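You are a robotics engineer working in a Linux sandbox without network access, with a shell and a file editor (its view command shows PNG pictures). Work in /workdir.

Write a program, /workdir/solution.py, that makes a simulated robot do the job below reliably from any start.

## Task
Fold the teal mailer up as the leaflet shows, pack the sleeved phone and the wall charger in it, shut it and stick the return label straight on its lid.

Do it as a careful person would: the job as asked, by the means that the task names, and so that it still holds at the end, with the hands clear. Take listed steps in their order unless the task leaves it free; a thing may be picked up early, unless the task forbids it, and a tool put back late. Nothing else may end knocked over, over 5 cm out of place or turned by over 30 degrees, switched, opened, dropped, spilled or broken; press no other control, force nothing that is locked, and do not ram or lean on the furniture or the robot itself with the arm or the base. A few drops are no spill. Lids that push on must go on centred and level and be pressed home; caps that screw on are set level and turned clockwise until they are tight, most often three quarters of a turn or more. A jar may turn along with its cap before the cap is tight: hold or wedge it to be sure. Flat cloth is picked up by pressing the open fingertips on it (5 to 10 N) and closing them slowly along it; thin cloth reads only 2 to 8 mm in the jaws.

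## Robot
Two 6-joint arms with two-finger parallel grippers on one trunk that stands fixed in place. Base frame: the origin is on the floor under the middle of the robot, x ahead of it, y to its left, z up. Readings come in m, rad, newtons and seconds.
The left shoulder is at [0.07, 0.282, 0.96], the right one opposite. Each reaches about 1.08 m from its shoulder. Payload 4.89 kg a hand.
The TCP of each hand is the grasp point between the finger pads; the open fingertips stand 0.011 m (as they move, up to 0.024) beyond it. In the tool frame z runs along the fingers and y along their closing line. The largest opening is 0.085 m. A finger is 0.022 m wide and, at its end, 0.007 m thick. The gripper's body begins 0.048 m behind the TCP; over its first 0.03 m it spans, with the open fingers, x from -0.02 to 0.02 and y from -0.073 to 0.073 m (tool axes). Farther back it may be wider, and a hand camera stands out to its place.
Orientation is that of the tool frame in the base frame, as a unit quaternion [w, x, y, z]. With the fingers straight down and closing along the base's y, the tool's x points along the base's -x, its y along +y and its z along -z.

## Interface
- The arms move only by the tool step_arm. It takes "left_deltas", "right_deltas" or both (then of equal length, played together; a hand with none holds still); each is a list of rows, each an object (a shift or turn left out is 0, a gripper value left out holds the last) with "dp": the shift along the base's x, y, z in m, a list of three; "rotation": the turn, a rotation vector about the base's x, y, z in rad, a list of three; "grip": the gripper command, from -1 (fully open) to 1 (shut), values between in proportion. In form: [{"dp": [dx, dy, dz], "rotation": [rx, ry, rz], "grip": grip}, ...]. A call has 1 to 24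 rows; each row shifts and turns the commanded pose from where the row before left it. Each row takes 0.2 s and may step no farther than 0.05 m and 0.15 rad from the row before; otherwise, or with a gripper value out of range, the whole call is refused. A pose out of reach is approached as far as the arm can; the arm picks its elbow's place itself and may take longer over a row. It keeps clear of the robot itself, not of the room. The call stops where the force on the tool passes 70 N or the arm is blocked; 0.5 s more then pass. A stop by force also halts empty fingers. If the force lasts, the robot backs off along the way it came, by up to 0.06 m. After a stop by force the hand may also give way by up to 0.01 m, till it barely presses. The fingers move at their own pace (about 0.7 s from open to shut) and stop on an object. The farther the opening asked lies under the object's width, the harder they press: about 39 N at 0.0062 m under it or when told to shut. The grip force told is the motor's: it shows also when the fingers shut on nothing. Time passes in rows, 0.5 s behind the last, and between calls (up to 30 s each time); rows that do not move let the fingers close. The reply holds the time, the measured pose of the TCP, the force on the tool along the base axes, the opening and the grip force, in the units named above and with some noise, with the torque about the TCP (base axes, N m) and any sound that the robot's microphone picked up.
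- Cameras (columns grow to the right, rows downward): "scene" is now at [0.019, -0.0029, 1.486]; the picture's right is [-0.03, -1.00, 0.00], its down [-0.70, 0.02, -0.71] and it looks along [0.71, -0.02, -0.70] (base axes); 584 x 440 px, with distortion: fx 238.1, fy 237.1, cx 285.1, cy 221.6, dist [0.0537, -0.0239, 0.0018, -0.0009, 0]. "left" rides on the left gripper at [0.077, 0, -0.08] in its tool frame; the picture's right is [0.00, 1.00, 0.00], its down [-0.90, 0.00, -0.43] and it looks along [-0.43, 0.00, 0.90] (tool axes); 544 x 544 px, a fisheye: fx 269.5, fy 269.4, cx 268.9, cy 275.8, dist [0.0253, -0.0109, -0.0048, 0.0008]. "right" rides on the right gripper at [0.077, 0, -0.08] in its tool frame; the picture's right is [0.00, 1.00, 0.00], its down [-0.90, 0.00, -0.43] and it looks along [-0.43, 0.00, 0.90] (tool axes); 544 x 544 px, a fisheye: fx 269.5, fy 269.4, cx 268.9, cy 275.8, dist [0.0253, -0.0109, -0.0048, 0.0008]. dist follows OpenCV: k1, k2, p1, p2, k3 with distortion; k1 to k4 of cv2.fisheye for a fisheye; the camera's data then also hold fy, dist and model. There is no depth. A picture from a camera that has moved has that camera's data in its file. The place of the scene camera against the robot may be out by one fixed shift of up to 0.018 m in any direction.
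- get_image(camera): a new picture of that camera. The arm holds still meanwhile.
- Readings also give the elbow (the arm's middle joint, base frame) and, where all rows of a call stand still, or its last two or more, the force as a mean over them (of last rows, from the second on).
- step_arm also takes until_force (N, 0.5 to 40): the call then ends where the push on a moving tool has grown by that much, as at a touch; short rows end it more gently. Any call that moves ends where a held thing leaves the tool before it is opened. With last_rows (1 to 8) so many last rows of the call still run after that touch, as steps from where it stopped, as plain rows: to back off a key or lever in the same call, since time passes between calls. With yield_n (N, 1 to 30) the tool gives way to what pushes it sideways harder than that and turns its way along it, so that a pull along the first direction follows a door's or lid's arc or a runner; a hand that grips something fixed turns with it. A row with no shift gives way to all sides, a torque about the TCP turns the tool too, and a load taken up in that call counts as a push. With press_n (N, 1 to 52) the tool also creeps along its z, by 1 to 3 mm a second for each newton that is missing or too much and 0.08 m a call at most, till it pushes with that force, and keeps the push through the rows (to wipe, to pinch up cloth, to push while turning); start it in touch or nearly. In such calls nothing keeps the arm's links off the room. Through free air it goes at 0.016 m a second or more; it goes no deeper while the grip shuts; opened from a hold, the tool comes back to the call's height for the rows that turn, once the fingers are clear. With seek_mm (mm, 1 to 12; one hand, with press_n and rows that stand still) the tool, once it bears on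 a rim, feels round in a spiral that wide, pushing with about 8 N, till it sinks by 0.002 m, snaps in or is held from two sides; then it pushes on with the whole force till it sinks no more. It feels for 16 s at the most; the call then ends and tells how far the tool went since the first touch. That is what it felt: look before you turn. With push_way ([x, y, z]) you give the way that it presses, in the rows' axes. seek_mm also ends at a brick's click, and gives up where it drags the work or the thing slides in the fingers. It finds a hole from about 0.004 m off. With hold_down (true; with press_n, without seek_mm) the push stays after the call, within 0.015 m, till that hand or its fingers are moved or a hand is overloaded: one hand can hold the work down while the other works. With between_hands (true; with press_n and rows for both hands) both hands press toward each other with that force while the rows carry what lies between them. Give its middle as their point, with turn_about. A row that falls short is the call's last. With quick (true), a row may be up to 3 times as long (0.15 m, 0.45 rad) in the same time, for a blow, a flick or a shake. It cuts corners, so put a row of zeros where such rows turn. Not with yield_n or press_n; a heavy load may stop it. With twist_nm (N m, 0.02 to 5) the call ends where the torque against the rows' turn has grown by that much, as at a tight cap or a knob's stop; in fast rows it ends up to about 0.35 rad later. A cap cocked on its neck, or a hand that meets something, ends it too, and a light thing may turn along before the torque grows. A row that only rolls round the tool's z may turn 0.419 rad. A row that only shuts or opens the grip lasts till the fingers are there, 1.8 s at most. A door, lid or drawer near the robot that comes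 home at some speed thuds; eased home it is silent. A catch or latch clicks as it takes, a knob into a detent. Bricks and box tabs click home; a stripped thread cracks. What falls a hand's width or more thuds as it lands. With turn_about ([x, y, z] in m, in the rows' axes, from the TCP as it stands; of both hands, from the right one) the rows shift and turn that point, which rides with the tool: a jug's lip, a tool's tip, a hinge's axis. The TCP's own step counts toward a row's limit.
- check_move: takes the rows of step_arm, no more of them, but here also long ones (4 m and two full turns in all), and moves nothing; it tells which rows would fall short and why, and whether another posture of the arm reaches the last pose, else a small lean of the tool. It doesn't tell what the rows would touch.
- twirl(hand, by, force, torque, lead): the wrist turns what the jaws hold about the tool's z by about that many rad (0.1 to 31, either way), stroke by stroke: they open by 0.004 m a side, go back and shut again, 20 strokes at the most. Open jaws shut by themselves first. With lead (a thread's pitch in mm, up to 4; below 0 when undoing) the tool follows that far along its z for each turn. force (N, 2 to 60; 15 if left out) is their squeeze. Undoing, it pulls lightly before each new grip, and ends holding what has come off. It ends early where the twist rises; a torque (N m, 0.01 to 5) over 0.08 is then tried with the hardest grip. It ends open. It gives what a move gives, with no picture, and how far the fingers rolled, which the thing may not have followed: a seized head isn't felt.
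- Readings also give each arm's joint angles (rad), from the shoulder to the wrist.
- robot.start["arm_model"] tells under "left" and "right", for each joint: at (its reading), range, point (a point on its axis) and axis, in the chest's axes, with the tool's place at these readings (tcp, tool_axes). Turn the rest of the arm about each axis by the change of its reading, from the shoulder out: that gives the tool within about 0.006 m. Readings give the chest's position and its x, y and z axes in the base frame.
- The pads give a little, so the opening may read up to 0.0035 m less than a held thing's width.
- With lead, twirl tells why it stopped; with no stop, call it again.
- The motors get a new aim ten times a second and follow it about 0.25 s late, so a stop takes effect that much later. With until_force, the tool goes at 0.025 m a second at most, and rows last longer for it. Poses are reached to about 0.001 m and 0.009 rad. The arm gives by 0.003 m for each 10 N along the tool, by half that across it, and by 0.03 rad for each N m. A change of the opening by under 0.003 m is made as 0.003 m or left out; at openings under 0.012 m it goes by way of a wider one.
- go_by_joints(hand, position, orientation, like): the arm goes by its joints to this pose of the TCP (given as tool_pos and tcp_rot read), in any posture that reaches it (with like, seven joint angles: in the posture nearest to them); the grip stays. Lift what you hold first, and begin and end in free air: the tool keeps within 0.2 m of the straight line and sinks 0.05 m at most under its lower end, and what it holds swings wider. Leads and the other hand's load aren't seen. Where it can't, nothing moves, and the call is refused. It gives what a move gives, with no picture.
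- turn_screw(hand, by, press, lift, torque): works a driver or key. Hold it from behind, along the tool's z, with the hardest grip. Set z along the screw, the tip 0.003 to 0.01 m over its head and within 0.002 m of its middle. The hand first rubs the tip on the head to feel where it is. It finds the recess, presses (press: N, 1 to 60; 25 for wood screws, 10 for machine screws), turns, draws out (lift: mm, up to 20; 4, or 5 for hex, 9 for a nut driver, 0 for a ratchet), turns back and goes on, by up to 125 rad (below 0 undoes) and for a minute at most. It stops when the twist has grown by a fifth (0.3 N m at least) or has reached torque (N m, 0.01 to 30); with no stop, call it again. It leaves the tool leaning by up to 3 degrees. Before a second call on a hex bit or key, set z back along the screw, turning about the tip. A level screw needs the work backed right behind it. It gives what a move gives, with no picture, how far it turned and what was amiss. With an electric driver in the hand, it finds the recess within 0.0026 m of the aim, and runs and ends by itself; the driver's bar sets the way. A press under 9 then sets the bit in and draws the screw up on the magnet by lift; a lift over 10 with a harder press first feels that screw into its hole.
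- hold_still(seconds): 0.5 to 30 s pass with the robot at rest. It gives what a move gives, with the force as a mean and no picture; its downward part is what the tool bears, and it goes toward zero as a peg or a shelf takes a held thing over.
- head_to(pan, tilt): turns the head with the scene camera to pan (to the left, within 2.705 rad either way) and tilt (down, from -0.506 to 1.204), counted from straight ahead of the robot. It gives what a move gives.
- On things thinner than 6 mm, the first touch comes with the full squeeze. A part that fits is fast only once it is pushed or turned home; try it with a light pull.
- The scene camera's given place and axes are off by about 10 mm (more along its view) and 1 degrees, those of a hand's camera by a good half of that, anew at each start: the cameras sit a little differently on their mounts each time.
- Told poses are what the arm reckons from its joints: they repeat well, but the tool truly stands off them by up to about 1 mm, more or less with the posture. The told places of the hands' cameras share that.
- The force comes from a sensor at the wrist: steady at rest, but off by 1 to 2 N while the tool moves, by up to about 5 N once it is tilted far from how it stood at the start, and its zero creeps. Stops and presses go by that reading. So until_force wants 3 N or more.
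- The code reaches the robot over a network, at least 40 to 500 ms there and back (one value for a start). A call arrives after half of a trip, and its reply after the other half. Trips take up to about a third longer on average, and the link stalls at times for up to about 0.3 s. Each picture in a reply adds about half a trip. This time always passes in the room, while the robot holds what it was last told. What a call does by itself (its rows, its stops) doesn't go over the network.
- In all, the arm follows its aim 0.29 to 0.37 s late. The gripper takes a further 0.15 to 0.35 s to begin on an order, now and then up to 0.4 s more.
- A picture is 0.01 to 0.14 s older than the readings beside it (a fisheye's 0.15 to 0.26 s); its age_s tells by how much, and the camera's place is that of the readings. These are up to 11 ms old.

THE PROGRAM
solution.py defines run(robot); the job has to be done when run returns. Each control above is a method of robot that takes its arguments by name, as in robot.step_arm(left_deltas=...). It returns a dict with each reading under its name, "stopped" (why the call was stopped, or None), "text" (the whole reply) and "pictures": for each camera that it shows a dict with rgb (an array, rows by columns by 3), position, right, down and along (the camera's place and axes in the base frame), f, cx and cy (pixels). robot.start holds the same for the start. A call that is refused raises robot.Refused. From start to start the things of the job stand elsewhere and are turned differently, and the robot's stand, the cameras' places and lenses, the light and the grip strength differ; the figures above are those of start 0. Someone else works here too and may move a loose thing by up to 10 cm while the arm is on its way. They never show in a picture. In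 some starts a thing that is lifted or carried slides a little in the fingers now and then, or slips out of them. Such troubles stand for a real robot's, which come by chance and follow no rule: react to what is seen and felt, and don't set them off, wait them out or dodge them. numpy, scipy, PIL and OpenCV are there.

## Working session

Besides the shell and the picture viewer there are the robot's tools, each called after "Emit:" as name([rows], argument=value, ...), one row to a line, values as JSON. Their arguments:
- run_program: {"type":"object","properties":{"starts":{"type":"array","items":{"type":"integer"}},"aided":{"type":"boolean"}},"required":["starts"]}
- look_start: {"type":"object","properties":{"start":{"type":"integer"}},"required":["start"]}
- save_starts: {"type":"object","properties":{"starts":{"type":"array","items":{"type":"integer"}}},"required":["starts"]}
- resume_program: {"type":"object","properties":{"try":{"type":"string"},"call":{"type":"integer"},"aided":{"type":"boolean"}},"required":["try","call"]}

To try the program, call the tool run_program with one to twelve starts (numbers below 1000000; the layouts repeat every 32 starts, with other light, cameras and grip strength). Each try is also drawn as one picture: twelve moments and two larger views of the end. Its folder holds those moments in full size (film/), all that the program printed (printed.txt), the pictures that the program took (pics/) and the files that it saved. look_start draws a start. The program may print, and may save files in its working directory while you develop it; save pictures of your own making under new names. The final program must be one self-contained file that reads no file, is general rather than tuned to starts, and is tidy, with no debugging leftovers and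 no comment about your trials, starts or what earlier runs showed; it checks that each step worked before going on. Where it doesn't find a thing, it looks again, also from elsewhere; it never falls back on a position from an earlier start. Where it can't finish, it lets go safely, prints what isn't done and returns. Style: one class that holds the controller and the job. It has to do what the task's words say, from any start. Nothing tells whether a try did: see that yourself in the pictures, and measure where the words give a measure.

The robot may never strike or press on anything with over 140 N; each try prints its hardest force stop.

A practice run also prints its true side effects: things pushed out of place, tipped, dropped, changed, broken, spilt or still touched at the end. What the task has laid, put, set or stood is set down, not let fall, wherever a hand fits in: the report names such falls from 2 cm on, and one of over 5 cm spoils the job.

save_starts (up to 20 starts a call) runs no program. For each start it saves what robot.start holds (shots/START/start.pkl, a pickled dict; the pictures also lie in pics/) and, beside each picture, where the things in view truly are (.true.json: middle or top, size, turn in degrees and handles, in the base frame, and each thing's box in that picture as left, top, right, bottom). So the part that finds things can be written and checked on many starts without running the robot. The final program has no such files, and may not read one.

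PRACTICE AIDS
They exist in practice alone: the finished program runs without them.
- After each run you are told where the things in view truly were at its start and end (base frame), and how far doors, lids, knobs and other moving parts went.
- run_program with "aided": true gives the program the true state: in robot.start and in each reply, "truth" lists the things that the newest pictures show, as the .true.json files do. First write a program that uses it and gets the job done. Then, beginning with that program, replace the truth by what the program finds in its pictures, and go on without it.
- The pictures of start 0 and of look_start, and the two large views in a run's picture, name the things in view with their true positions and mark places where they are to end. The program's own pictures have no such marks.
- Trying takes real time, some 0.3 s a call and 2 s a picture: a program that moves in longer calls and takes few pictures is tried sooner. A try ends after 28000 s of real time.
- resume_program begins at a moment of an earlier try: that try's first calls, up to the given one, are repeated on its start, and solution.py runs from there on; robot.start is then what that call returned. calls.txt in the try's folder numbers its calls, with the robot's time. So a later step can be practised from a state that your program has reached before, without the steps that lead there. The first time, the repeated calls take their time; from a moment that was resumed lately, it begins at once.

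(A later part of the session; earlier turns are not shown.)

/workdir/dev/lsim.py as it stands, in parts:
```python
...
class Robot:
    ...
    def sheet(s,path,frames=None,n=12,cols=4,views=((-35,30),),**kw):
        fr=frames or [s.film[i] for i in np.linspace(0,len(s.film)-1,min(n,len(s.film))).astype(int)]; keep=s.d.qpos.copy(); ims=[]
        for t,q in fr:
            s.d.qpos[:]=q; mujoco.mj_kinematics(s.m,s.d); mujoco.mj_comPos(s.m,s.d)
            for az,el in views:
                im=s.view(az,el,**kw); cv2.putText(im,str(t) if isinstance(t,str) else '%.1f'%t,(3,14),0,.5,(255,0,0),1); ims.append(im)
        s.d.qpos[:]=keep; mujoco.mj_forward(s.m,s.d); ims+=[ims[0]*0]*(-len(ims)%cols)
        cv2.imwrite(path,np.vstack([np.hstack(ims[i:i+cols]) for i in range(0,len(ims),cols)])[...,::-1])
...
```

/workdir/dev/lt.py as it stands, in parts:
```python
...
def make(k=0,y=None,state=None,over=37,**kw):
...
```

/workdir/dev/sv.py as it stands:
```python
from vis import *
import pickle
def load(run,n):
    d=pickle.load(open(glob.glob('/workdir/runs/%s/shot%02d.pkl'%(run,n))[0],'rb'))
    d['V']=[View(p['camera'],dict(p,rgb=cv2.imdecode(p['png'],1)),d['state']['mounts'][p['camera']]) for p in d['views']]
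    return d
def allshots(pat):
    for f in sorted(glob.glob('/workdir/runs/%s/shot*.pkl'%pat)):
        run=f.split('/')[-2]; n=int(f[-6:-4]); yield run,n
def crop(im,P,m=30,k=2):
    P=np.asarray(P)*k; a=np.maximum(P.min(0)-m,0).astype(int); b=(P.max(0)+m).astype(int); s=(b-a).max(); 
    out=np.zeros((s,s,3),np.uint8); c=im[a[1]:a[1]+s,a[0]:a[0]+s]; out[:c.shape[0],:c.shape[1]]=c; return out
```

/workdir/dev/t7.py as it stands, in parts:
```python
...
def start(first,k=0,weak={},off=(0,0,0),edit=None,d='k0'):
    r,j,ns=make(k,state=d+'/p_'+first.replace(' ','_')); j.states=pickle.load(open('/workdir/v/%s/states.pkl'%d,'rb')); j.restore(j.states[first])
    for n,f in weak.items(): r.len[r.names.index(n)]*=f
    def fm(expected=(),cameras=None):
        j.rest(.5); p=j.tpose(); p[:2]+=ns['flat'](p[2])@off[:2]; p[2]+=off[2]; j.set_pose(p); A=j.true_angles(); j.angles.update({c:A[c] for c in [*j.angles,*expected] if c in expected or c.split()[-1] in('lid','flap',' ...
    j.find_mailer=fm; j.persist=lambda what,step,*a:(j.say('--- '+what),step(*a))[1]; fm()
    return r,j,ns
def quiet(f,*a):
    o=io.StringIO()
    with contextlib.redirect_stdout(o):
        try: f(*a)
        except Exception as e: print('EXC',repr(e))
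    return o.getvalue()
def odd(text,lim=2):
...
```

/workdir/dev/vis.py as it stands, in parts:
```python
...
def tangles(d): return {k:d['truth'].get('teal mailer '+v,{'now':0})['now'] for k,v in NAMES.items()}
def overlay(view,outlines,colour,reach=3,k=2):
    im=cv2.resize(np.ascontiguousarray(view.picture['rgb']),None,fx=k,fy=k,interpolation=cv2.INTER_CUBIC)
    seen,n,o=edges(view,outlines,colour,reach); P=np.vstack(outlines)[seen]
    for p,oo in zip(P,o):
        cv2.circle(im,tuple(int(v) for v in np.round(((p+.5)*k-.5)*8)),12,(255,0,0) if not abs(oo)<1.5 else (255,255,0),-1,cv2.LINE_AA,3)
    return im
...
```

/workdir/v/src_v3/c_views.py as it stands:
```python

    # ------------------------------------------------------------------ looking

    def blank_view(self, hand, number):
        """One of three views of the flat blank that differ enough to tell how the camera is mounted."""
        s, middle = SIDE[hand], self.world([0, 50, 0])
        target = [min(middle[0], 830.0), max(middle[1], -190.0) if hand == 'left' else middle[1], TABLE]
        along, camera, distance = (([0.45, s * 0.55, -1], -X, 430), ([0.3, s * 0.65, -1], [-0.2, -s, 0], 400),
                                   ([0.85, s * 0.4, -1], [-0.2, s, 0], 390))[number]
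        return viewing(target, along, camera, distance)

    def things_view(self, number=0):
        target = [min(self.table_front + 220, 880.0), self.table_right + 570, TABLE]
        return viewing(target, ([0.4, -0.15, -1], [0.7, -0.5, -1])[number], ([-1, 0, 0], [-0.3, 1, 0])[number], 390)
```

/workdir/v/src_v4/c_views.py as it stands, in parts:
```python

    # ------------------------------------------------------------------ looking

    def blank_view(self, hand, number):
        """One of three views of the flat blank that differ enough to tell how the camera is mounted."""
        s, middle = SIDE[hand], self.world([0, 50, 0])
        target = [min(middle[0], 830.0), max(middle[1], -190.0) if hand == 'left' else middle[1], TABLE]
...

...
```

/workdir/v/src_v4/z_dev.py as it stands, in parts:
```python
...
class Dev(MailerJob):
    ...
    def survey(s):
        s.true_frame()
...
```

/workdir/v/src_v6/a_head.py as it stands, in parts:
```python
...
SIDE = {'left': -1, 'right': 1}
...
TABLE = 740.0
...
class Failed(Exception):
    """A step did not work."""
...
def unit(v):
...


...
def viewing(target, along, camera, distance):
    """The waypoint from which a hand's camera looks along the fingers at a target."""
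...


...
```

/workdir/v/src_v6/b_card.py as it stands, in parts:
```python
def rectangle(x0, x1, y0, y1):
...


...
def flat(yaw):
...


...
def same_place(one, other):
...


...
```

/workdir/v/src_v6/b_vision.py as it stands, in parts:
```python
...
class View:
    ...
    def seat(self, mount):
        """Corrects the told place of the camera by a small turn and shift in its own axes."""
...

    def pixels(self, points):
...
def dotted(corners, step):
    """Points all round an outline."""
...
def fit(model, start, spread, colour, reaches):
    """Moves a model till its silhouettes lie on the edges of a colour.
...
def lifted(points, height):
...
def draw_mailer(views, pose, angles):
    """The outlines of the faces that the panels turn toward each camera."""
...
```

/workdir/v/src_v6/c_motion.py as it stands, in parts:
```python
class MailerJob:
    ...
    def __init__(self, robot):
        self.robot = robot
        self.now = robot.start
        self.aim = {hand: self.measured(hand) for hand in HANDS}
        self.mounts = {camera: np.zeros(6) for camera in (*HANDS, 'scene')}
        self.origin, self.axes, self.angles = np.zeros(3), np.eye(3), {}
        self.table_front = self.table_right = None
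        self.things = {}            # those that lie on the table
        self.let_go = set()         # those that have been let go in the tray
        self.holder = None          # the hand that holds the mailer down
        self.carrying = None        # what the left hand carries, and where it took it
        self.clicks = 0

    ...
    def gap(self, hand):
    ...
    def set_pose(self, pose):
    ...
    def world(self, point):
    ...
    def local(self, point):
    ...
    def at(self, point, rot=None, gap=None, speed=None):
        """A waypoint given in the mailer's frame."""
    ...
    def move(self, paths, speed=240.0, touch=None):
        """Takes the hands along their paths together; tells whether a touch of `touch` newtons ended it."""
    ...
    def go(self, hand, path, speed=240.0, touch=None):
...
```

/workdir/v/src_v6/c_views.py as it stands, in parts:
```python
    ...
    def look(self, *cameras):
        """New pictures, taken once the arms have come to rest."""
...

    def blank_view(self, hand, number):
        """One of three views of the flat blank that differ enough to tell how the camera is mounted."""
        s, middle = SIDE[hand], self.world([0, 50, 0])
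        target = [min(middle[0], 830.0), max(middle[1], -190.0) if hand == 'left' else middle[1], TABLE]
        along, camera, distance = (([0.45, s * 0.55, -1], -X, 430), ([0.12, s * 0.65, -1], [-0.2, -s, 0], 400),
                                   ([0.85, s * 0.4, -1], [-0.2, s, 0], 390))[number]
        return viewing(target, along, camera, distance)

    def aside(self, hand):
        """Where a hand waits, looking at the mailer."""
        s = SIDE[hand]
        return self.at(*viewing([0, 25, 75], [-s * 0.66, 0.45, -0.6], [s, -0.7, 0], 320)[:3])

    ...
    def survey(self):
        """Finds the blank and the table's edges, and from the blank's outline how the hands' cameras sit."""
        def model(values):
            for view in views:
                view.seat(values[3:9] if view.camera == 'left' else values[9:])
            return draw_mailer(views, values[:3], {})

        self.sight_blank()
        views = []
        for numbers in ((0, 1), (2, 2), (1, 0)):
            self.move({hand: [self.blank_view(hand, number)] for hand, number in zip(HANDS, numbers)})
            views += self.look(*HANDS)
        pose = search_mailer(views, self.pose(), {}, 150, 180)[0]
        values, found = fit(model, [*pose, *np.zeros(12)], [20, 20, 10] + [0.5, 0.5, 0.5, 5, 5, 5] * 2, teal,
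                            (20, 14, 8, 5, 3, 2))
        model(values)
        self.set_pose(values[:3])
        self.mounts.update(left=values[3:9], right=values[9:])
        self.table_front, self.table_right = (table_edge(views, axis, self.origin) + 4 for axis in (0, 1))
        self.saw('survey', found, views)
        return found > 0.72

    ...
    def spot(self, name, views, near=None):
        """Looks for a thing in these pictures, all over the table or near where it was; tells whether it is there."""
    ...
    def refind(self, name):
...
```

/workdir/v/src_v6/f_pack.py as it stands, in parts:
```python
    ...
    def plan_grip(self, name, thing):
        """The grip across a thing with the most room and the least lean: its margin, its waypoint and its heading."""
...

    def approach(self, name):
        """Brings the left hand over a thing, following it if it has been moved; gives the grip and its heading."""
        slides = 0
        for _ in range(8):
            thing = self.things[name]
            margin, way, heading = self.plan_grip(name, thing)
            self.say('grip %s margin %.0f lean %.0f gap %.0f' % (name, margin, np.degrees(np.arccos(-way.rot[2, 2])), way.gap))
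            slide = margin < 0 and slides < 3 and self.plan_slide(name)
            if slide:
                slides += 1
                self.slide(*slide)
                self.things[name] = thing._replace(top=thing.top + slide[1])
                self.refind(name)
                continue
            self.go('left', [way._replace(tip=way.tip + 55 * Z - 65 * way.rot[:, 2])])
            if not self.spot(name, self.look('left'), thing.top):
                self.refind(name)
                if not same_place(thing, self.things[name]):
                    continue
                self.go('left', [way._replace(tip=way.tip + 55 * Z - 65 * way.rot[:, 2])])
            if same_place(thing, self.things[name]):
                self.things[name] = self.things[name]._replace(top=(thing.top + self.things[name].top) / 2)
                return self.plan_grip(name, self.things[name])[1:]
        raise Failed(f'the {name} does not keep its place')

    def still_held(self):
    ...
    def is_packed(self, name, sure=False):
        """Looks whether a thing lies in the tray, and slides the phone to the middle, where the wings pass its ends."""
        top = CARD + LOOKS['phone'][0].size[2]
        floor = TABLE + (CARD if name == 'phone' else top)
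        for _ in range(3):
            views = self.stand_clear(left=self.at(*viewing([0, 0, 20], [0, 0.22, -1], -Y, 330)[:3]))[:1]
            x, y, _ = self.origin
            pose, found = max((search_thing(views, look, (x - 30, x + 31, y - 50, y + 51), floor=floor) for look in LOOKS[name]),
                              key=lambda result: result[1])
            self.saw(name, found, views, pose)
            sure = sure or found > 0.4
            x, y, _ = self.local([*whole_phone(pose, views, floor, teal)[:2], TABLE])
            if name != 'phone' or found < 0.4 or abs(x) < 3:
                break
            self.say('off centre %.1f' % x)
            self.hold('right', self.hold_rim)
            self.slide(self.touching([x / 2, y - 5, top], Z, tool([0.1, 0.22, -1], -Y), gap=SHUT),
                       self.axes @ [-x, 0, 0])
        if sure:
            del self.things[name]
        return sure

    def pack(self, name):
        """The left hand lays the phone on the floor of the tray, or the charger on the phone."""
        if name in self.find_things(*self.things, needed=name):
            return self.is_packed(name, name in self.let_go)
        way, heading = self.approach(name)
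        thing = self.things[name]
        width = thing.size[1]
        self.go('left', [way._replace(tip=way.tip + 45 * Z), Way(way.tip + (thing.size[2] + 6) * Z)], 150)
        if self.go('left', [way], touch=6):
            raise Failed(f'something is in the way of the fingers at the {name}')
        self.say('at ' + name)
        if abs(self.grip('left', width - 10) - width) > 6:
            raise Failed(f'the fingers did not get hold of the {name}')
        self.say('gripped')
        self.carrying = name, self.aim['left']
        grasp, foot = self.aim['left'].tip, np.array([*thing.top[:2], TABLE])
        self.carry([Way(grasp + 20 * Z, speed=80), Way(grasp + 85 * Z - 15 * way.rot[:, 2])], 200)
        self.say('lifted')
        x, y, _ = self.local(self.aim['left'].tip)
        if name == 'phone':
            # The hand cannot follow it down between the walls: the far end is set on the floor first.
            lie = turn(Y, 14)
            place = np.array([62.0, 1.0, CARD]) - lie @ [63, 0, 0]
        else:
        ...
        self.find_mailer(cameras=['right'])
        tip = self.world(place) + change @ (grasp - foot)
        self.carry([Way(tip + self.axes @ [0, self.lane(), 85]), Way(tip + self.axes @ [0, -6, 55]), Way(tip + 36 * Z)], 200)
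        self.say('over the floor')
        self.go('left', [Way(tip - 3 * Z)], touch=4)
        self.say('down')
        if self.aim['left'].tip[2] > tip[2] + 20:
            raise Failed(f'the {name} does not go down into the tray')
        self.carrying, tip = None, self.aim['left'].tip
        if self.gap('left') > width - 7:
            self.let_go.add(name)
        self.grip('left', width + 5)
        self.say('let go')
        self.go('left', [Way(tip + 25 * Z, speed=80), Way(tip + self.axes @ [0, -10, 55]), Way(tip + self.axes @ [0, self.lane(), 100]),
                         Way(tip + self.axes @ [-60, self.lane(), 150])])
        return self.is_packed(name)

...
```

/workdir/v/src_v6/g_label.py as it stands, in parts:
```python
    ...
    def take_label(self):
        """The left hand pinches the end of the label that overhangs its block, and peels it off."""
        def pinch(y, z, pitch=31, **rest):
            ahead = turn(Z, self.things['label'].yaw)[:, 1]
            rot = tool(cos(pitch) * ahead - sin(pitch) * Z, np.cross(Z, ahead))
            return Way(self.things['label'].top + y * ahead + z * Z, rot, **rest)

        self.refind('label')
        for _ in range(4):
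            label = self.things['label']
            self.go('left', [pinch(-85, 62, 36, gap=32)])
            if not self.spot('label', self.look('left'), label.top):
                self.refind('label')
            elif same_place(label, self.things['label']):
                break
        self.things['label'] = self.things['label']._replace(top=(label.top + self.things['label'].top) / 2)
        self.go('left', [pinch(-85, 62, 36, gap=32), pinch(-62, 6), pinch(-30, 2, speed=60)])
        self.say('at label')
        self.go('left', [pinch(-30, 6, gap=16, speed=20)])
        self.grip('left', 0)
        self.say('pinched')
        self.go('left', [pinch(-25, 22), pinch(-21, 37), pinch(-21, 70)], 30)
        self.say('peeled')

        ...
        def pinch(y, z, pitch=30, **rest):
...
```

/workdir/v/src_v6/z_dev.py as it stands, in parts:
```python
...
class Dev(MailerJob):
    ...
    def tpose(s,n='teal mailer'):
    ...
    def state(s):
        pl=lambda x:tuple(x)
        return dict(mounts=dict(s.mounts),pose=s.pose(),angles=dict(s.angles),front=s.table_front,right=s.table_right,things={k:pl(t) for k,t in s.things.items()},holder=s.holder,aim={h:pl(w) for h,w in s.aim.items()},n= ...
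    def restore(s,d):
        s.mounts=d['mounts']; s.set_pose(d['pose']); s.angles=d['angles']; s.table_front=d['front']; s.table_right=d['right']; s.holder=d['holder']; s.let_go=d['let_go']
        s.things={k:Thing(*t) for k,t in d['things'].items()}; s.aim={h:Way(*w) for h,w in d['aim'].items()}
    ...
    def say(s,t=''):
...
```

View /workdir/runs/045_start40/film.png

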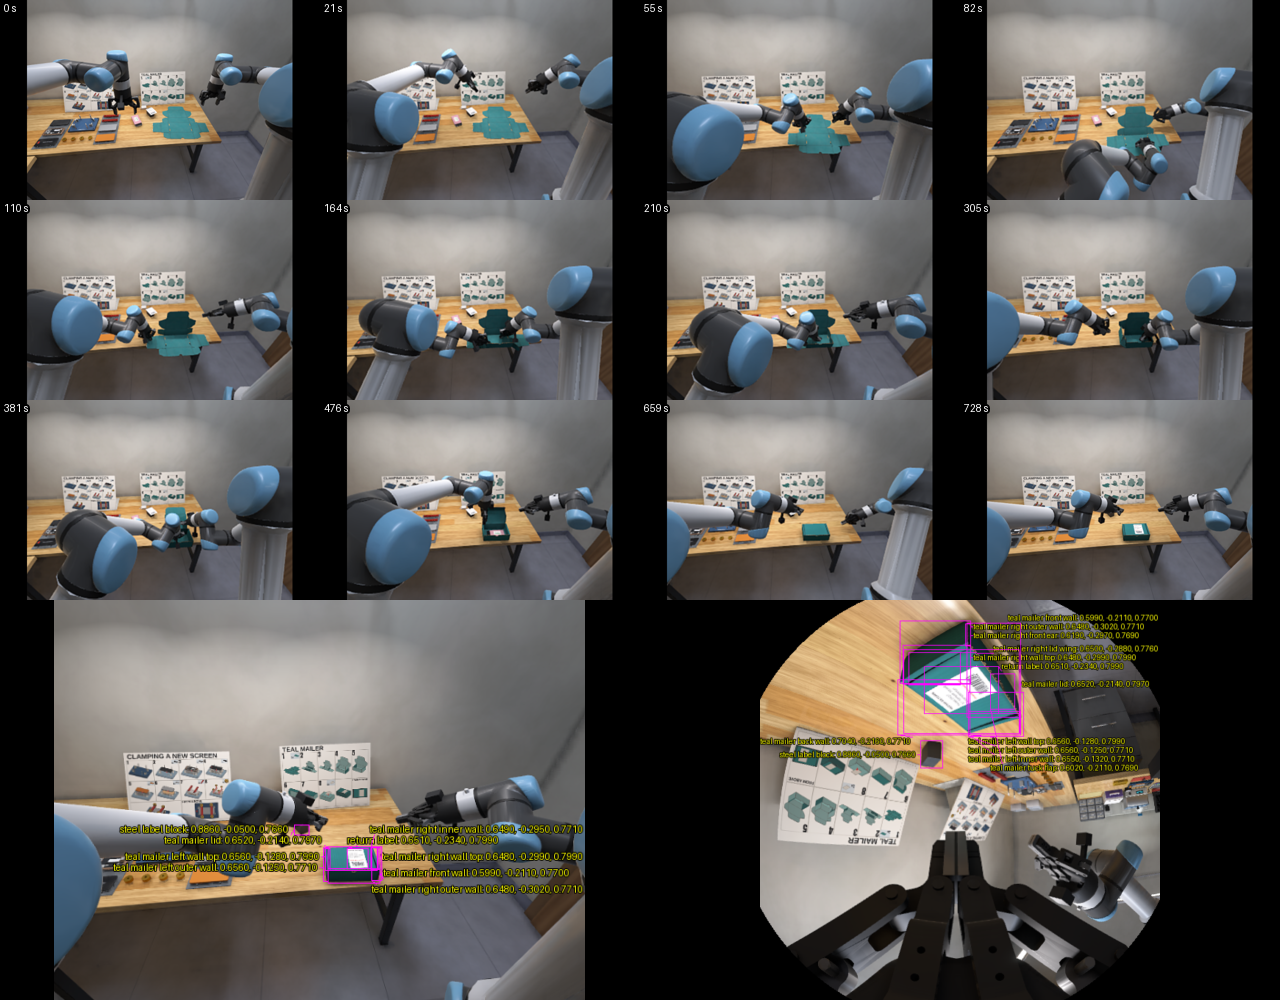

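```bash
cd /workdir/dev; grep -h "saw mailer" ../runs/045_start79/log.txt | sed -n '20,60p' | cut -c7-150 | grep -B1 -A3 "q0.[345]" | head -30; cat > /tmp/p.py <<'E'
import sys; sys.path.insert(0,'/workdir/dev')
from sv import *
ims=[]
for a in sys.argv[1:]:
    rn,n=a.split('/'); d=load('*_start'+rn if '_' not in rn else rn,int(n))
    for v,o in draw_mailer(d['V'],tpose(d),tangles(d)): ims.append(crop(overlay(v,o,teal),np.vstack(o).clip(0,543),25))
sheet(ims,sz=(400,400),cols=4)
E
grep -h "saw" ../runs/045_start79/log.txt | grep -n "q0.[345]" | cut -c1-40,100-; grep -h shot ../runs/045_start79/log.txt | sed -n '22,40p' | awk '{print $2,$3,$4,$NF}' | tr '\n' ';'
```

```text
saw mailer q0.77 [lr] err [-0.1  0.7] -0.0 lid -21(-21) left wing 98(99) right wing 95(95)
saw mailer q0.32 [lr] err [-0.6 11.8] -0.3 lid -16(-21) left wing 96(99) right wing 93(95)
saw mailer q0.36 [lr] err [-0.6 17.7] 0.3 lid -13(-21) left wing 94(99) right wing 94(95)
saw mailer q0.88 [lr] err [0.7 0.9] 0.3 lid -21(-21) left wing 98(99) right wing 94(95) shot24
saw mailer q0.99 [r] err [-1.4  1.7] 0.5 lid -22(-22) flap 49(48) shot25
saw mailer q0.87 [lr] err [1.  0.2] 0.4 lid -23(-22) left wing 98(99) right wing 95(95) flap 48(48) shot26
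--
saw mailer q0.68 [lr] err [0.9 2. ] 0.3 lid -22(-24) left wing 98(99) right wing 93(95) flap 47(48)
saw mailer q0.51 [lr] err [-0.4  8.5] -0.6 lid -18(-24) left wing 95(99) right wing 92(95) flap 44(48)
saw mailer q0.56 [lr] err [-0.6  8.6] -0.5 lid -18(-24) left wing 96(99) right wing 92(95) flap 44(48)
saw mailer q0.90 [r] err [-1.2  1.9] 0.4  shot35
saw mailer q0.74 [lr] err [0.6 1.9] 0.2 lid -22(-24) left wing 100(99) right wing 93(95) flap 47(48) shot36
saw mailer q0.72 [lr] err [0.8 1.8] 0.3 lid -22(-24) left wing 101(99) right wing 93(95) flap 47(48)
saw mailer q0.49 [lr] err [0.6 8.4] 0.2 lid -17(-24) left wing 98(99) right wing 93(95) flap 43(48)
saw mailer q0.51 [lr] err [0.7 6.6] 0.2 lid -20(-24) left wing 97(99) right wing 93(95) flap 46(48)
saw mailer q0.86 [lr] err [1.5 0.2] 0.1 lid -24(-24) left wing 98(99) right wing 95(95) flap 49(48) shot38
saw mailer q0.89 [r] err [-1.4  1.8] 0.3 lid 37(34) shot39
saw mailer q0.93 [lr] err [ 0.5 -0.1] 0.2 lid 88(92) left wing 98(99) right wing 95(95) flap 86(88) shot40
39:      saw mailer q0.32 [lr] err [-0.6
40:      saw mailer q0.36 [lr] err [-0.6
53:      saw mailer q0.51 [lr] err [-0.4 flap 44(48)
54:      saw mailer q0.56 [lr] err [-0.6 flap 44(48)
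62:      saw mailer q0.49 [lr] err [0.6 ap 43(48)
63:      saw mailer q0.51 [lr] err [0.7 ap 46(48)
64:      saw charger q0.50 [l] err [-2.9
mailer q0.82 [lr] shot22;mailer q0.77 [lr] shot23;mailer q0.88 [lr] shot24;mailer q0.99 [r] shot25;mailer q0.87 [lr] shot26;mailer q0.75 [lr] shot27;phone q1.00 [l] shot28;phone q0.97 [l] shot29;mailer q0.92 [r] shot30;mailer q0.65 [lr] shot31;phone q0.89 [l] shot32;label q0.99 [l] shot33;charger q0.97 [l] shot34;mailer q0.90 [r] shot35;mailer q0.74 [lr] shot36;charger q0.50 [l] shot37;mailer q0.86 [lr] shot38;mailer q0.89 [r] shot39;mailer q0.93 [lr] shot40;
```

```bash
cd /workdir/dev; grep -h "q0.42" -B2 -A3 ../runs/045_start40/log.txt | cut -c1-100; python3 - <<'E'
import sys; sys.path.insert(0,'/workdir/dev')
from sv import *
ims=[]
for rn,n in (('79',31),('40',10),('40',24)):
    d=load('045_start'+rn,n)
    for v,o in draw_mailer(d['V'],tpose(d),tangles(d)): ims.append(crop(overlay(v,o,teal),np.vstack(o).clip(0,543),25))
for rn,n,name in (('48',41,'return label'),('40',46,'return label'),('44',44,'return label'),('41',34,'wall charger'),('79',37,'wall charger'),('48',32,'wall charger')):
    d=load('045_start'+rn,n); v=d['V'][0]; t=tpose(d,name); z=d['truth'][name]['centre'][2]*1000; k=4
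    r_=rectangle(-30,30,-42.5,42.5) if 'label' in name else rectangle(-31.5,13.5,-17.5,17.5)
    o=v.pixels(lifted(dotted(r_,4)@flat(t[2]).T+t[:2],z+(-2 if 'label' in name else 8)))
    ims.append(crop(overlay(v,[o],white,k=k),o,70,k))
sheet(ims,sz=(380,380),cols=4)
E
```

```text
      saw mailer q0.72 [r] err [0.1 0.4] 0.6 lid 37(34) shot43
      saw mailer q0.68 [r] err [-0.1  0.6] 0.6 lid 36(34)
      saw mailer q0.42 [r] err [ 0.8 -3.6] 3.4 lid 36(34)
      saw mailer q0.65 [r] err [ 0.3 -0.3] 1.4 lid 36(34)
638.3 #274 --- shut the lid: B=91 Lid=34 box(-1 1 y-0 t0) l(-91 5 59)F(-0 -3 23)w0 r(106 -46 266)F(-
643.1 #275 astride: F=90 Lid=48 Tuck=57 box(-1 1 y-0 t0) l(-91 5 59)F(-0 -3 23)w0 r(0 -26 117)F(-0 0
```

View /workdir/v/a.png

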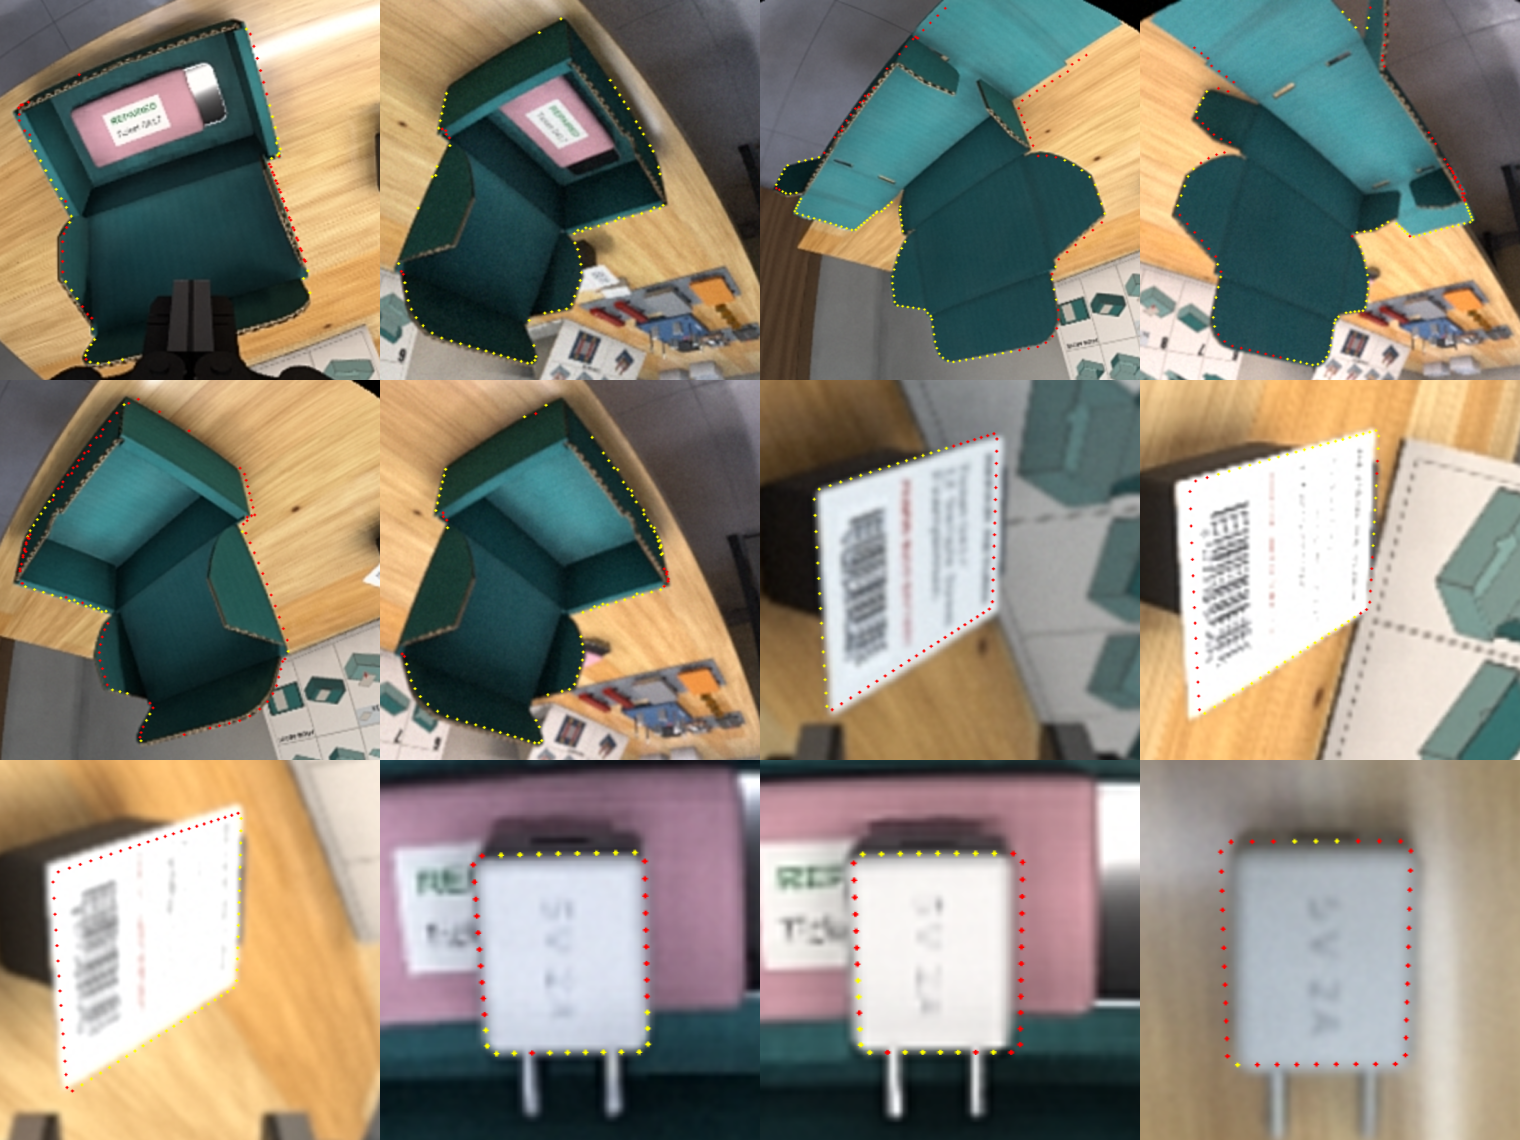

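```bash
cd /workdir/dev; grep -h "saw survey" ../runs/04[45]_*/log.txt | cut -c11-80; sed -n '/--- pack the charger/,/--- lower/p' ../runs/045_start40/log.txt | grep -v "saw mailer" | sed -E 's/ r\(.*//' | cut -c1-140 | head -32
cat > v8.py <<'E'
"""mounts fitted with the truth over all two-camera shots, against the survey's"""
from sv import *
for f in sorted(glob.glob('/workdir/runs/%s'%sys.argv[1])):
    rn=f.split('/')[-1]; D=[load(rn,n) for _,n in allshots(rn)]; D=[d for d in D if d['tag'] in('survey','mailer') and len(d['V'])>1][:14]
    m0=D[-1]['state']['mounts']; T=[(tpose(d),tangles(d)) for d in D]
    def model(v):
        out=[]
        for d,(p,a) in zip(D,T):
            for w in d['V']: w.seat(v[:6] if w.camera=='left' else v[6:])
            out+=draw_mailer(d['V'],p,a)
        return out
    v0=np.r_[m0['left'],m0['right']]; v,q=fit(model,v0,[.5,.5,.5,5,5,5]*2,teal,(5,3,2))
    print(rn[-2:],'%.2f'%q,'true',v[:6],v[6:],'\n     err',(v0-v)[:6],(v0-v)[6:],flush=True)
    pickle.dump(v,open('/workdir/v/tm_%s.pkl'%rn,'wb'))
E
python3 v8.py '045_*'
```

```text
survey q0.97 [lrlrlr] err [ 0.2 -0.1] 0.5  front -1.1 right 2.3 shot1
survey q0.98 [lrlrlr] err [-1.1 -0. ] 0.2  front -1.3 right 1.7 shot1
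survey q0.99 [lrlrlr] err [0.5 1.1] -0.1  front -0.2 right 3.0 shot1
survey q0.99 [lrlrlr] err [-0.5  0.1] 0.6  front -0.9 right 3.4 shot1
survey q0.98 [lrlrlr] err [ 1.1 -0.5] -0.1  front -1.2 right 0.9 shot1
survey q0.98 [lrlrlr] err [-0.   1.1] 0.2  front -0.1 right 2.4 shot1
survey q0.98 [lrlrlr] err [ 0.3 -1.2] 0.2  front -2.3 right 1.5 shot1
survey q0.93 [lrlrlr] err [ 0.9 -0.6] 0.2  front -0.2 right 0.2 shot1
survey q0.98 [lrlrlr] err [-1.1 -0.1] 0.2  front -1.0 right 2.0 shot1
survey q0.93 [lrlrlr] err [-0.3  0.2] 0.0  front -0.3 right 2.2 shot1
survey q0.98 [lrlrlr] err [ 0.5 -0.7] 0.1  front -0.8 right 1.8 shot1
survey q0.98 [lrlrlr] err [-0.2 -0.7] 0.2  front -1.6 right 2.5 shot1
survey q0.99 [lrlrlr] err [0.2 0.5] -0.2  front -0.4 right 1.4 shot1
510.4 #211 --- pack the charger: rFE=90 box(-1 -3 y-0 t0) l(2 22 257)F(-0 2 -1)w0
      saw label q1.00 [l] err [ 2.5 -1.3] 0.1 shot33
      saw charger q0.78 [l] err [-0.4  2.2] -2.1
516.3 #214 grip charger margin -27 lean 32 gap 60:  box(-1 -3 y-0 t0) l(-303 103 290)F(-0 2 -1)w0
   >> stopped in row 1 (left hand): the force on the tool changed by as much as was asked; the commanded pose now lies on the row's line, as
523.0 #217 on it:  box(-1 -3 y-0 t0) l(-226 313 27)F(-1 2 5)w0
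528.0 #220 slid:  box(-1 -3 y-0 t0) charg(-295 273 11 y-174 t0) l(-285 272 27)F(1 3 4)w0
      saw charger q1.00 [l] err [-0.5  2.8] -0.3 shot34
533.7 #224 grip charger margin 8 lean 24 gap 60:  box(-1 -3 y-0 t0) l(-305 104 291)F(0 3 -1)w0
      saw charger q1.00 [l] err [0.  3.2] 0.5 shot35
544.1 #229 at charger:  box(-1 -3 y-0 t0) l(-289 270 12)F(1 1 0)w60
546.0 #230 gripped:  box(-1 -3 y-0 t0) charg(-295 270 11 y-173 t0) l(-287 270 8)F(1 2 1)w36
   >> stopped in row 4 (left hand): the held thing left the tool; the commanded pose is now the measured one
While trying to pack the charger: stopped in row 4 (left hand): the held thing left the tool; the commanded pose is now the measured one
550.8 #232 --- pack the charger:  box(-1 -3 y-0 t0) charg(-301 270 11 y169 t0) l(-313 266 239)F(1 1 0)w26
      saw label q1.00 [l] err [ 2.2 -1.4] 0.4 shot36
      saw charger q1.00 [l] err [-1.2  2.3] 0.2
555.7 #235 grip charger margin -9 lean 32 gap 60:  box(-1 -3 y-0 t0) l(-304 104 291)F(-0 3 -1)w0
   >> stopped in row 1 (left hand): the force on the tool changed by as much as was asked; the commanded pose now lies on the row's line, as
562.3 #238 on it:  box(-1 -3 y-0 t0) l(-292 267 24)F(-0 3 5)w0
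566.6 #241 slid:  box(-1 -3 y-0 t0) charg(-320 230 11 y169 t0) l(-311 226 24)F(1 4 6)w0
      saw charger q1.00 [l] err [-2.3  2.2] 0.2 shot37
572.2 #245 grip charger margin 13 lean 0 gap 60:  box(-1 -3 y-0 t0) l(-304 103 290)F(0 3 -1)w0
      saw charger q0.80 [l] err [-1.   2.7] -3.5 shot38
586.6 #250 at charger:  box(-1 -3 y-0 t0) l(-310 224 8)F(-1 1 0)w60
588.3 #251 gripped:  box(-1 -3 y-0 t0) charg(-322 228 11 y166 t0) l(-310 224 4)F(-0 1 1)w36
590.1 #252 lifted:  box(-1 -3 y-0 t0) charg(-321 228 110 y166 t0) l(-310 225 103)F(-0 0 -0)w36
594.7 #253 beside:  box(-1 -3 y-0 t0) charg(-200 -21 125 y91 t0) l(-199 -32 119)F(-1 1 -1)w36
599.5 #256 over the floor:  box(-0 -2 y-1 t0) charg(1 15 67 y90 t0) l(1 3 60)F(-1 0 0)w36
   >> stopped in row 1 (left hand): the force on the tool changed by as much as was asked; the commanded pose now lies on the row's line, as
602.4 #257 down:  box(-0 -2 y-1 t0) charg(1 15 31 y90 t0) l(1 3 24)F(-1 1 1)w36
604.5 #258 let go:  box(-0 -2 y-1 t0) l(1 3 25)F(-1 0 -0)w41
35 0.95 true [ 0.2 -0.1 -0.4  1.8 -0.4 -7.6] [ -0.3  -0.7   0.2   5.8   2.7 -16.9] 
     err [ 0.1  0.4  0.1 -3.7  0.8  0.9] [ 0.1  0.2  0.1 -1.8  1.   1.3]
37 0.90 true [-0.3 -0.9 -1.1 -0.8 -3.6  4.7] [-0.5 -0.   0.5 -4.3 -5.8  7.4] 
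     err [ 0.1  0.5  0.2 -5.2  0.4 -0.6] [ 0.2 -0.1  0.   0.3  1.2 -0.8]
40 0.88 true [ 0.5  0.3 -0.4 -0.6 -3.  17.2] [-0.7  0.9 -0.2  1.2 -2.1  6.9] 
     err [ 0.   0.4  0.  -4.4 -0.6 -0.5] [ 0.4  0.  -0.1 -0.7  3.5 -0. ]
41 0.93 true [ 0.2  0.4 -0.2  3.3 -3.1 -8.2] [-0.7 -0.2 -0.1  4.7 -6.1  0.1] 
     err [ 0.1  0.   0.1 -0.7  1.2  0.5] [ 0.3  0.1  0.1 -0.4  2.   1.1]
44 0.90 true [ 0.1 -0.2  0.4 -2.4  2.  -1.3] [-0.2  0.7 -0.1 -3.2 -0.9  1.9] 
     err [-0.2 -0.2 -0.2  2.9 -1.6  0. ] [ 0.1  0.1 -0.1 -0.1  0.5  0.2]
48 0.95 true [-0.2 -0.2  0.2 -5.4  4.5 -8.8] [-0.3  0.2  0.   0.  -1.  -9.8] 
     err [ 0.1  0.  -0.1  0.3  0.1  0. ] [ 0.3  0.  -0.1  0.6  2.   0.6]
51 0.93 true [-0.1  0.2  0.4  3.2  2.6 -1.2] [ 0.2 -0.4 -0.5 -2.8  0.5 16.8] 
     err [ 0.1  0.   0.1 -0.8  0.7  1. ] [ 0.   0.1  0.1 -1.2  0.1  0.4]
79 0.95 true [-0.3  0.7  0.2  1.7  3.6 -4.2] [ 0.2  0.1 -0.4 -2.1 -1.   6.7] 
     err [ 0.   0.  -0.1 -0.4 -0.   0.7] [ 0.2  0.1  0.1 -0.7  1.4  1. ]
```

```bash
cd /workdir; python3 - <<'E'
p='src/c_views.py'; s=open(p).read()
old=s[s.index("    def blank_view(self"):s.index("    def aside(self")]
new='''    def blank_view(self, hand, number):
        """One of four views of the flat blank that differ enough to tell how the camera is mounted."""
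        s, middle = SIDE[hand], self.world([0, 50, 0])
        if number == 3:
            away = unit((middle - [60, -420 * s, 0]) * [1, 1, 0])
            return viewing(middle - away * max(90, (middle - [60, -420 * s, 0]) @ away - 880), 0.6 * away - Z, -away, 235)
        target = [min(middle[0], 830.0), max(middle[1], -190.0) if hand == 'left' else middle[1], TABLE]
        along, camera, distance = (([0.45, s * 0.55, -1], -X, 430), ([0.12, s * 0.65, -1], [-0.2, -s, 0], 400),
                                   ([0.85, s * 0.4, -1], [-0.2, s, 0], 390))[number]
        return viewing(target, along, camera, distance)

'''
s=s.replace(old,new).replace("for numbers in ((0, 1), (2, 2), (1, 0)):","for numbers in ((0, 1), (2, 3), (3, 2), (1, 0)):")
open(p,'w').write(s)
E
cat > /tmp/s.py <<'E'
import sys; sys.path.insert(0,'/workdir/dev')
from t7 import *
import os
for k in range(32):
    if not os.path.exists('/workdir/shots/%d/start.pkl'%k): continue
    r,j,ns=make(k); out=[]
    for numbers in ((0,1),(2,3),(3,2),(1,0)):
        t=quiet(lambda:(j.move({h:[j.blank_view(h,n)] for h,n in zip(H,numbers)}),j.say(str(numbers)))); o=odd(t,0)
        if o: out.append(o)
    if out: print(k,out,flush=True)
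# top view reach
ns=make(0)[2]; j=make(0)[1]; P=ns['posture']; V=ns['viewing']; Y=ns['Y']
for pose in ((648,-210,-92),(700,-120,-92),(751,-226,-93),(804,-138,-96),(751,-149,-90)):
    j.set_pose(pose)
    for along,d in (([0,.22,-1],330),([0,.4,-1],300),([.15,.35,-1],300),([.25,.35,-1],290)):
        w=j.at(*V([0,0,20],along,-Y,d)[:3]); print(pose,along,d,j.local(w.tip),'%.2f'%P('left',w.tip-24*w.rot[:,2],w.rot)[1],end=' | ')
    print()
E
python3 /tmp/s.py 2>&1 | cut -c1-330
```

```text
(648, -210, -92) [0, 0.22, -1] 330 [ -0.   26.6 257.3] 0.96 | (648, -210, -92) [0, 0.4, -1] 300 [ -0.   -1.3 230.6] 0.89 | (648, -210, -92) [0.15, 0.35, -1] 300 [-31.2   8.7 228.1] 0.84 | (648, -210, -92) [0.25, 0.35, -1] 290 [-48.7  13.1 214.9] 0.81 | 
(700, -120, -92) [0, 0.22, -1] 330 [  0.   26.6 257.3] 0.93 | (700, -120, -92) [0, 0.4, -1] 300 [  0.   -1.3 230.6] 0.85 | (700, -120, -92) [0.15, 0.35, -1] 300 [-31.2   8.7 228.1] 0.81 | (700, -120, -92) [0.25, 0.35, -1] 290 [-48.7  13.1 214.9] 0.78 | 
(751, -226, -93) [0, 0.22, -1] 330 [  0.   26.6 257.3] 1.05 | (751, -226, -93) [0, 0.4, -1] 300 [  0.   -1.3 230.6] 0.98 | (751, -226, -93) [0.15, 0.35, -1] 300 [-31.2   8.7 228.1] 0.94 | (751, -226, -93) [0.25, 0.35, -1] 290 [-48.7  13.1 214.9] 0.91 | 
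(804, -138, -96) [0, 0.22, -1] 330 [  0.   26.6 257.3] 1.03 | (804, -138, -96) [0, 0.4, -1] 300 [ -0.   -1.3 230.6] 0.95 | (804, -138, -96) [0.15, 0.35, -1] 300 [-31.2   8.7 228.1] 0.93 | (804, -138, -96) [0.25, 0.35, -1] 290 [-48.7  13.1 214.9] 0.90 | 
(751, -149, -90) [0, 0.22, -1] 330 [  0.   26.6 257.3] 0.99 | (751, -149, -90) [0, 0.4, -1] 300 [ -0.   -1.3 230.6] 0.92 | (751, -149, -90) [0.15, 0.35, -1] 300 [-31.2   8.7 228.1] 0.88 | (751, -149, -90) [0.25, 0.35, -1] 290 [-48.7  13.1 214.9] 0.85 | 
```

```bash
cd /workdir; ls shots | wc -l; python3 - <<'E'
p='src/f_pack.py'; s=open(p).read()
s=s.replace("viewing([0, 0, 20], [0, 0.22, -1], -Y, 330)","viewing([0, 0, 20], [0.08, 0.38, -1], -Y, 295)")
old=s[s.index("            self.go('left', [way._replace(tip=way.tip + 55 * Z - 65 * way.rot[:, 2])])\n            if not self.spot"):s.index("        raise Failed(f'the {name} does not keep its place')")]
s=s.replace("""                self.refind(name)
                continue
"""+old,"""                self.refind(name)
            elif self.hover(name, way._replace(tip=way.tip + 55 * Z - 65 * way.rot[:, 2])):
                return self.plan_grip(name, self.things[name])[1:]
""")
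s=s.replace('''    def approach(self, name):''','''    def hover(self, name, way):
        """The left hand looks at a thing from close by; tells whether it is still where it was."""
        before = self.things[name]
        self.go('left', [way])
        if not self.spot(name, self.look('left'), before.top):
            self.refind(name)
        if not same_place(before, self.things[name]):
            return False
        self.things[name] = self.things[name]._replace(top=(before.top + self.things[name].top) / 2)
        self.go('left', [way])
        return True

    def approach(self, name):''')
s=s.replace("return self.is_packed(name, name in self.let_go)","return name in self.picked and self.is_packed(name, self.picked[name])")
s=s.replace("        self.carrying = name, self.aim['left']\n","        self.carrying, self.picked[name] = (name, self.aim['left']), False\n")
s=s.replace("""        self.carrying, tip = None, self.aim['left'].tip
        if self.gap('left') > width - 7:
            self.let_go.add(name)
""","""        self.picked[name], self.carrying, tip = self.still_held(), None, self.aim['left'].tip
""")
open(p,'w').write(s)
p='src/b_card.py'; s=open(p).read(); open(p,'w').write(s)
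p='src/c_motion.py'; s=open(p).read()
s=s.replace("        self.let_go = set()         # those that have been let go in the tray\n","        self.picked = {}            # for those picked up so far: whether they were let go in the tray\n")
open(p,'w').write(s)
p='src/g_label.py'; s=open(p).read()
old=s[s.index("        for _ in range(4):\n            label = self.things['label']"):s.index("        self.say('at label')")]
s=s.replace(old,"""        if not any(self.hover('label', pinch(-85, 62, 36, gap=32)) for _ in range(4)):
            raise Failed('the label does not keep its place')
        self.go('left', [pinch(-62, 6), pinch(-30, 2, speed=60)])
""")
open(p,'w').write(s)
p='src/z_dev.py'; s=open(p).read()
s=s.replace("let_go=set(s.let_go)","picked=dict(s.picked)").replace("s.let_go=d['let_go']","s.picked=d.get('picked',{})")
open(p,'w').write(s)
E
grep -n "let_go" src/*; cat > v/b2.py <<'E'
def run(robot):
    import sys,traceback,pickle
    out=sys.stdout; sys.stdout=open('log.txt','w',buffering=1)
    j=Dev(robot); j.survey(); pickle.dump(j.mounts,open('mounts.pkl','wb'))
    sys.stdout=out
E
python3 dev/build.py < v/b2.py
```

```text
32
```

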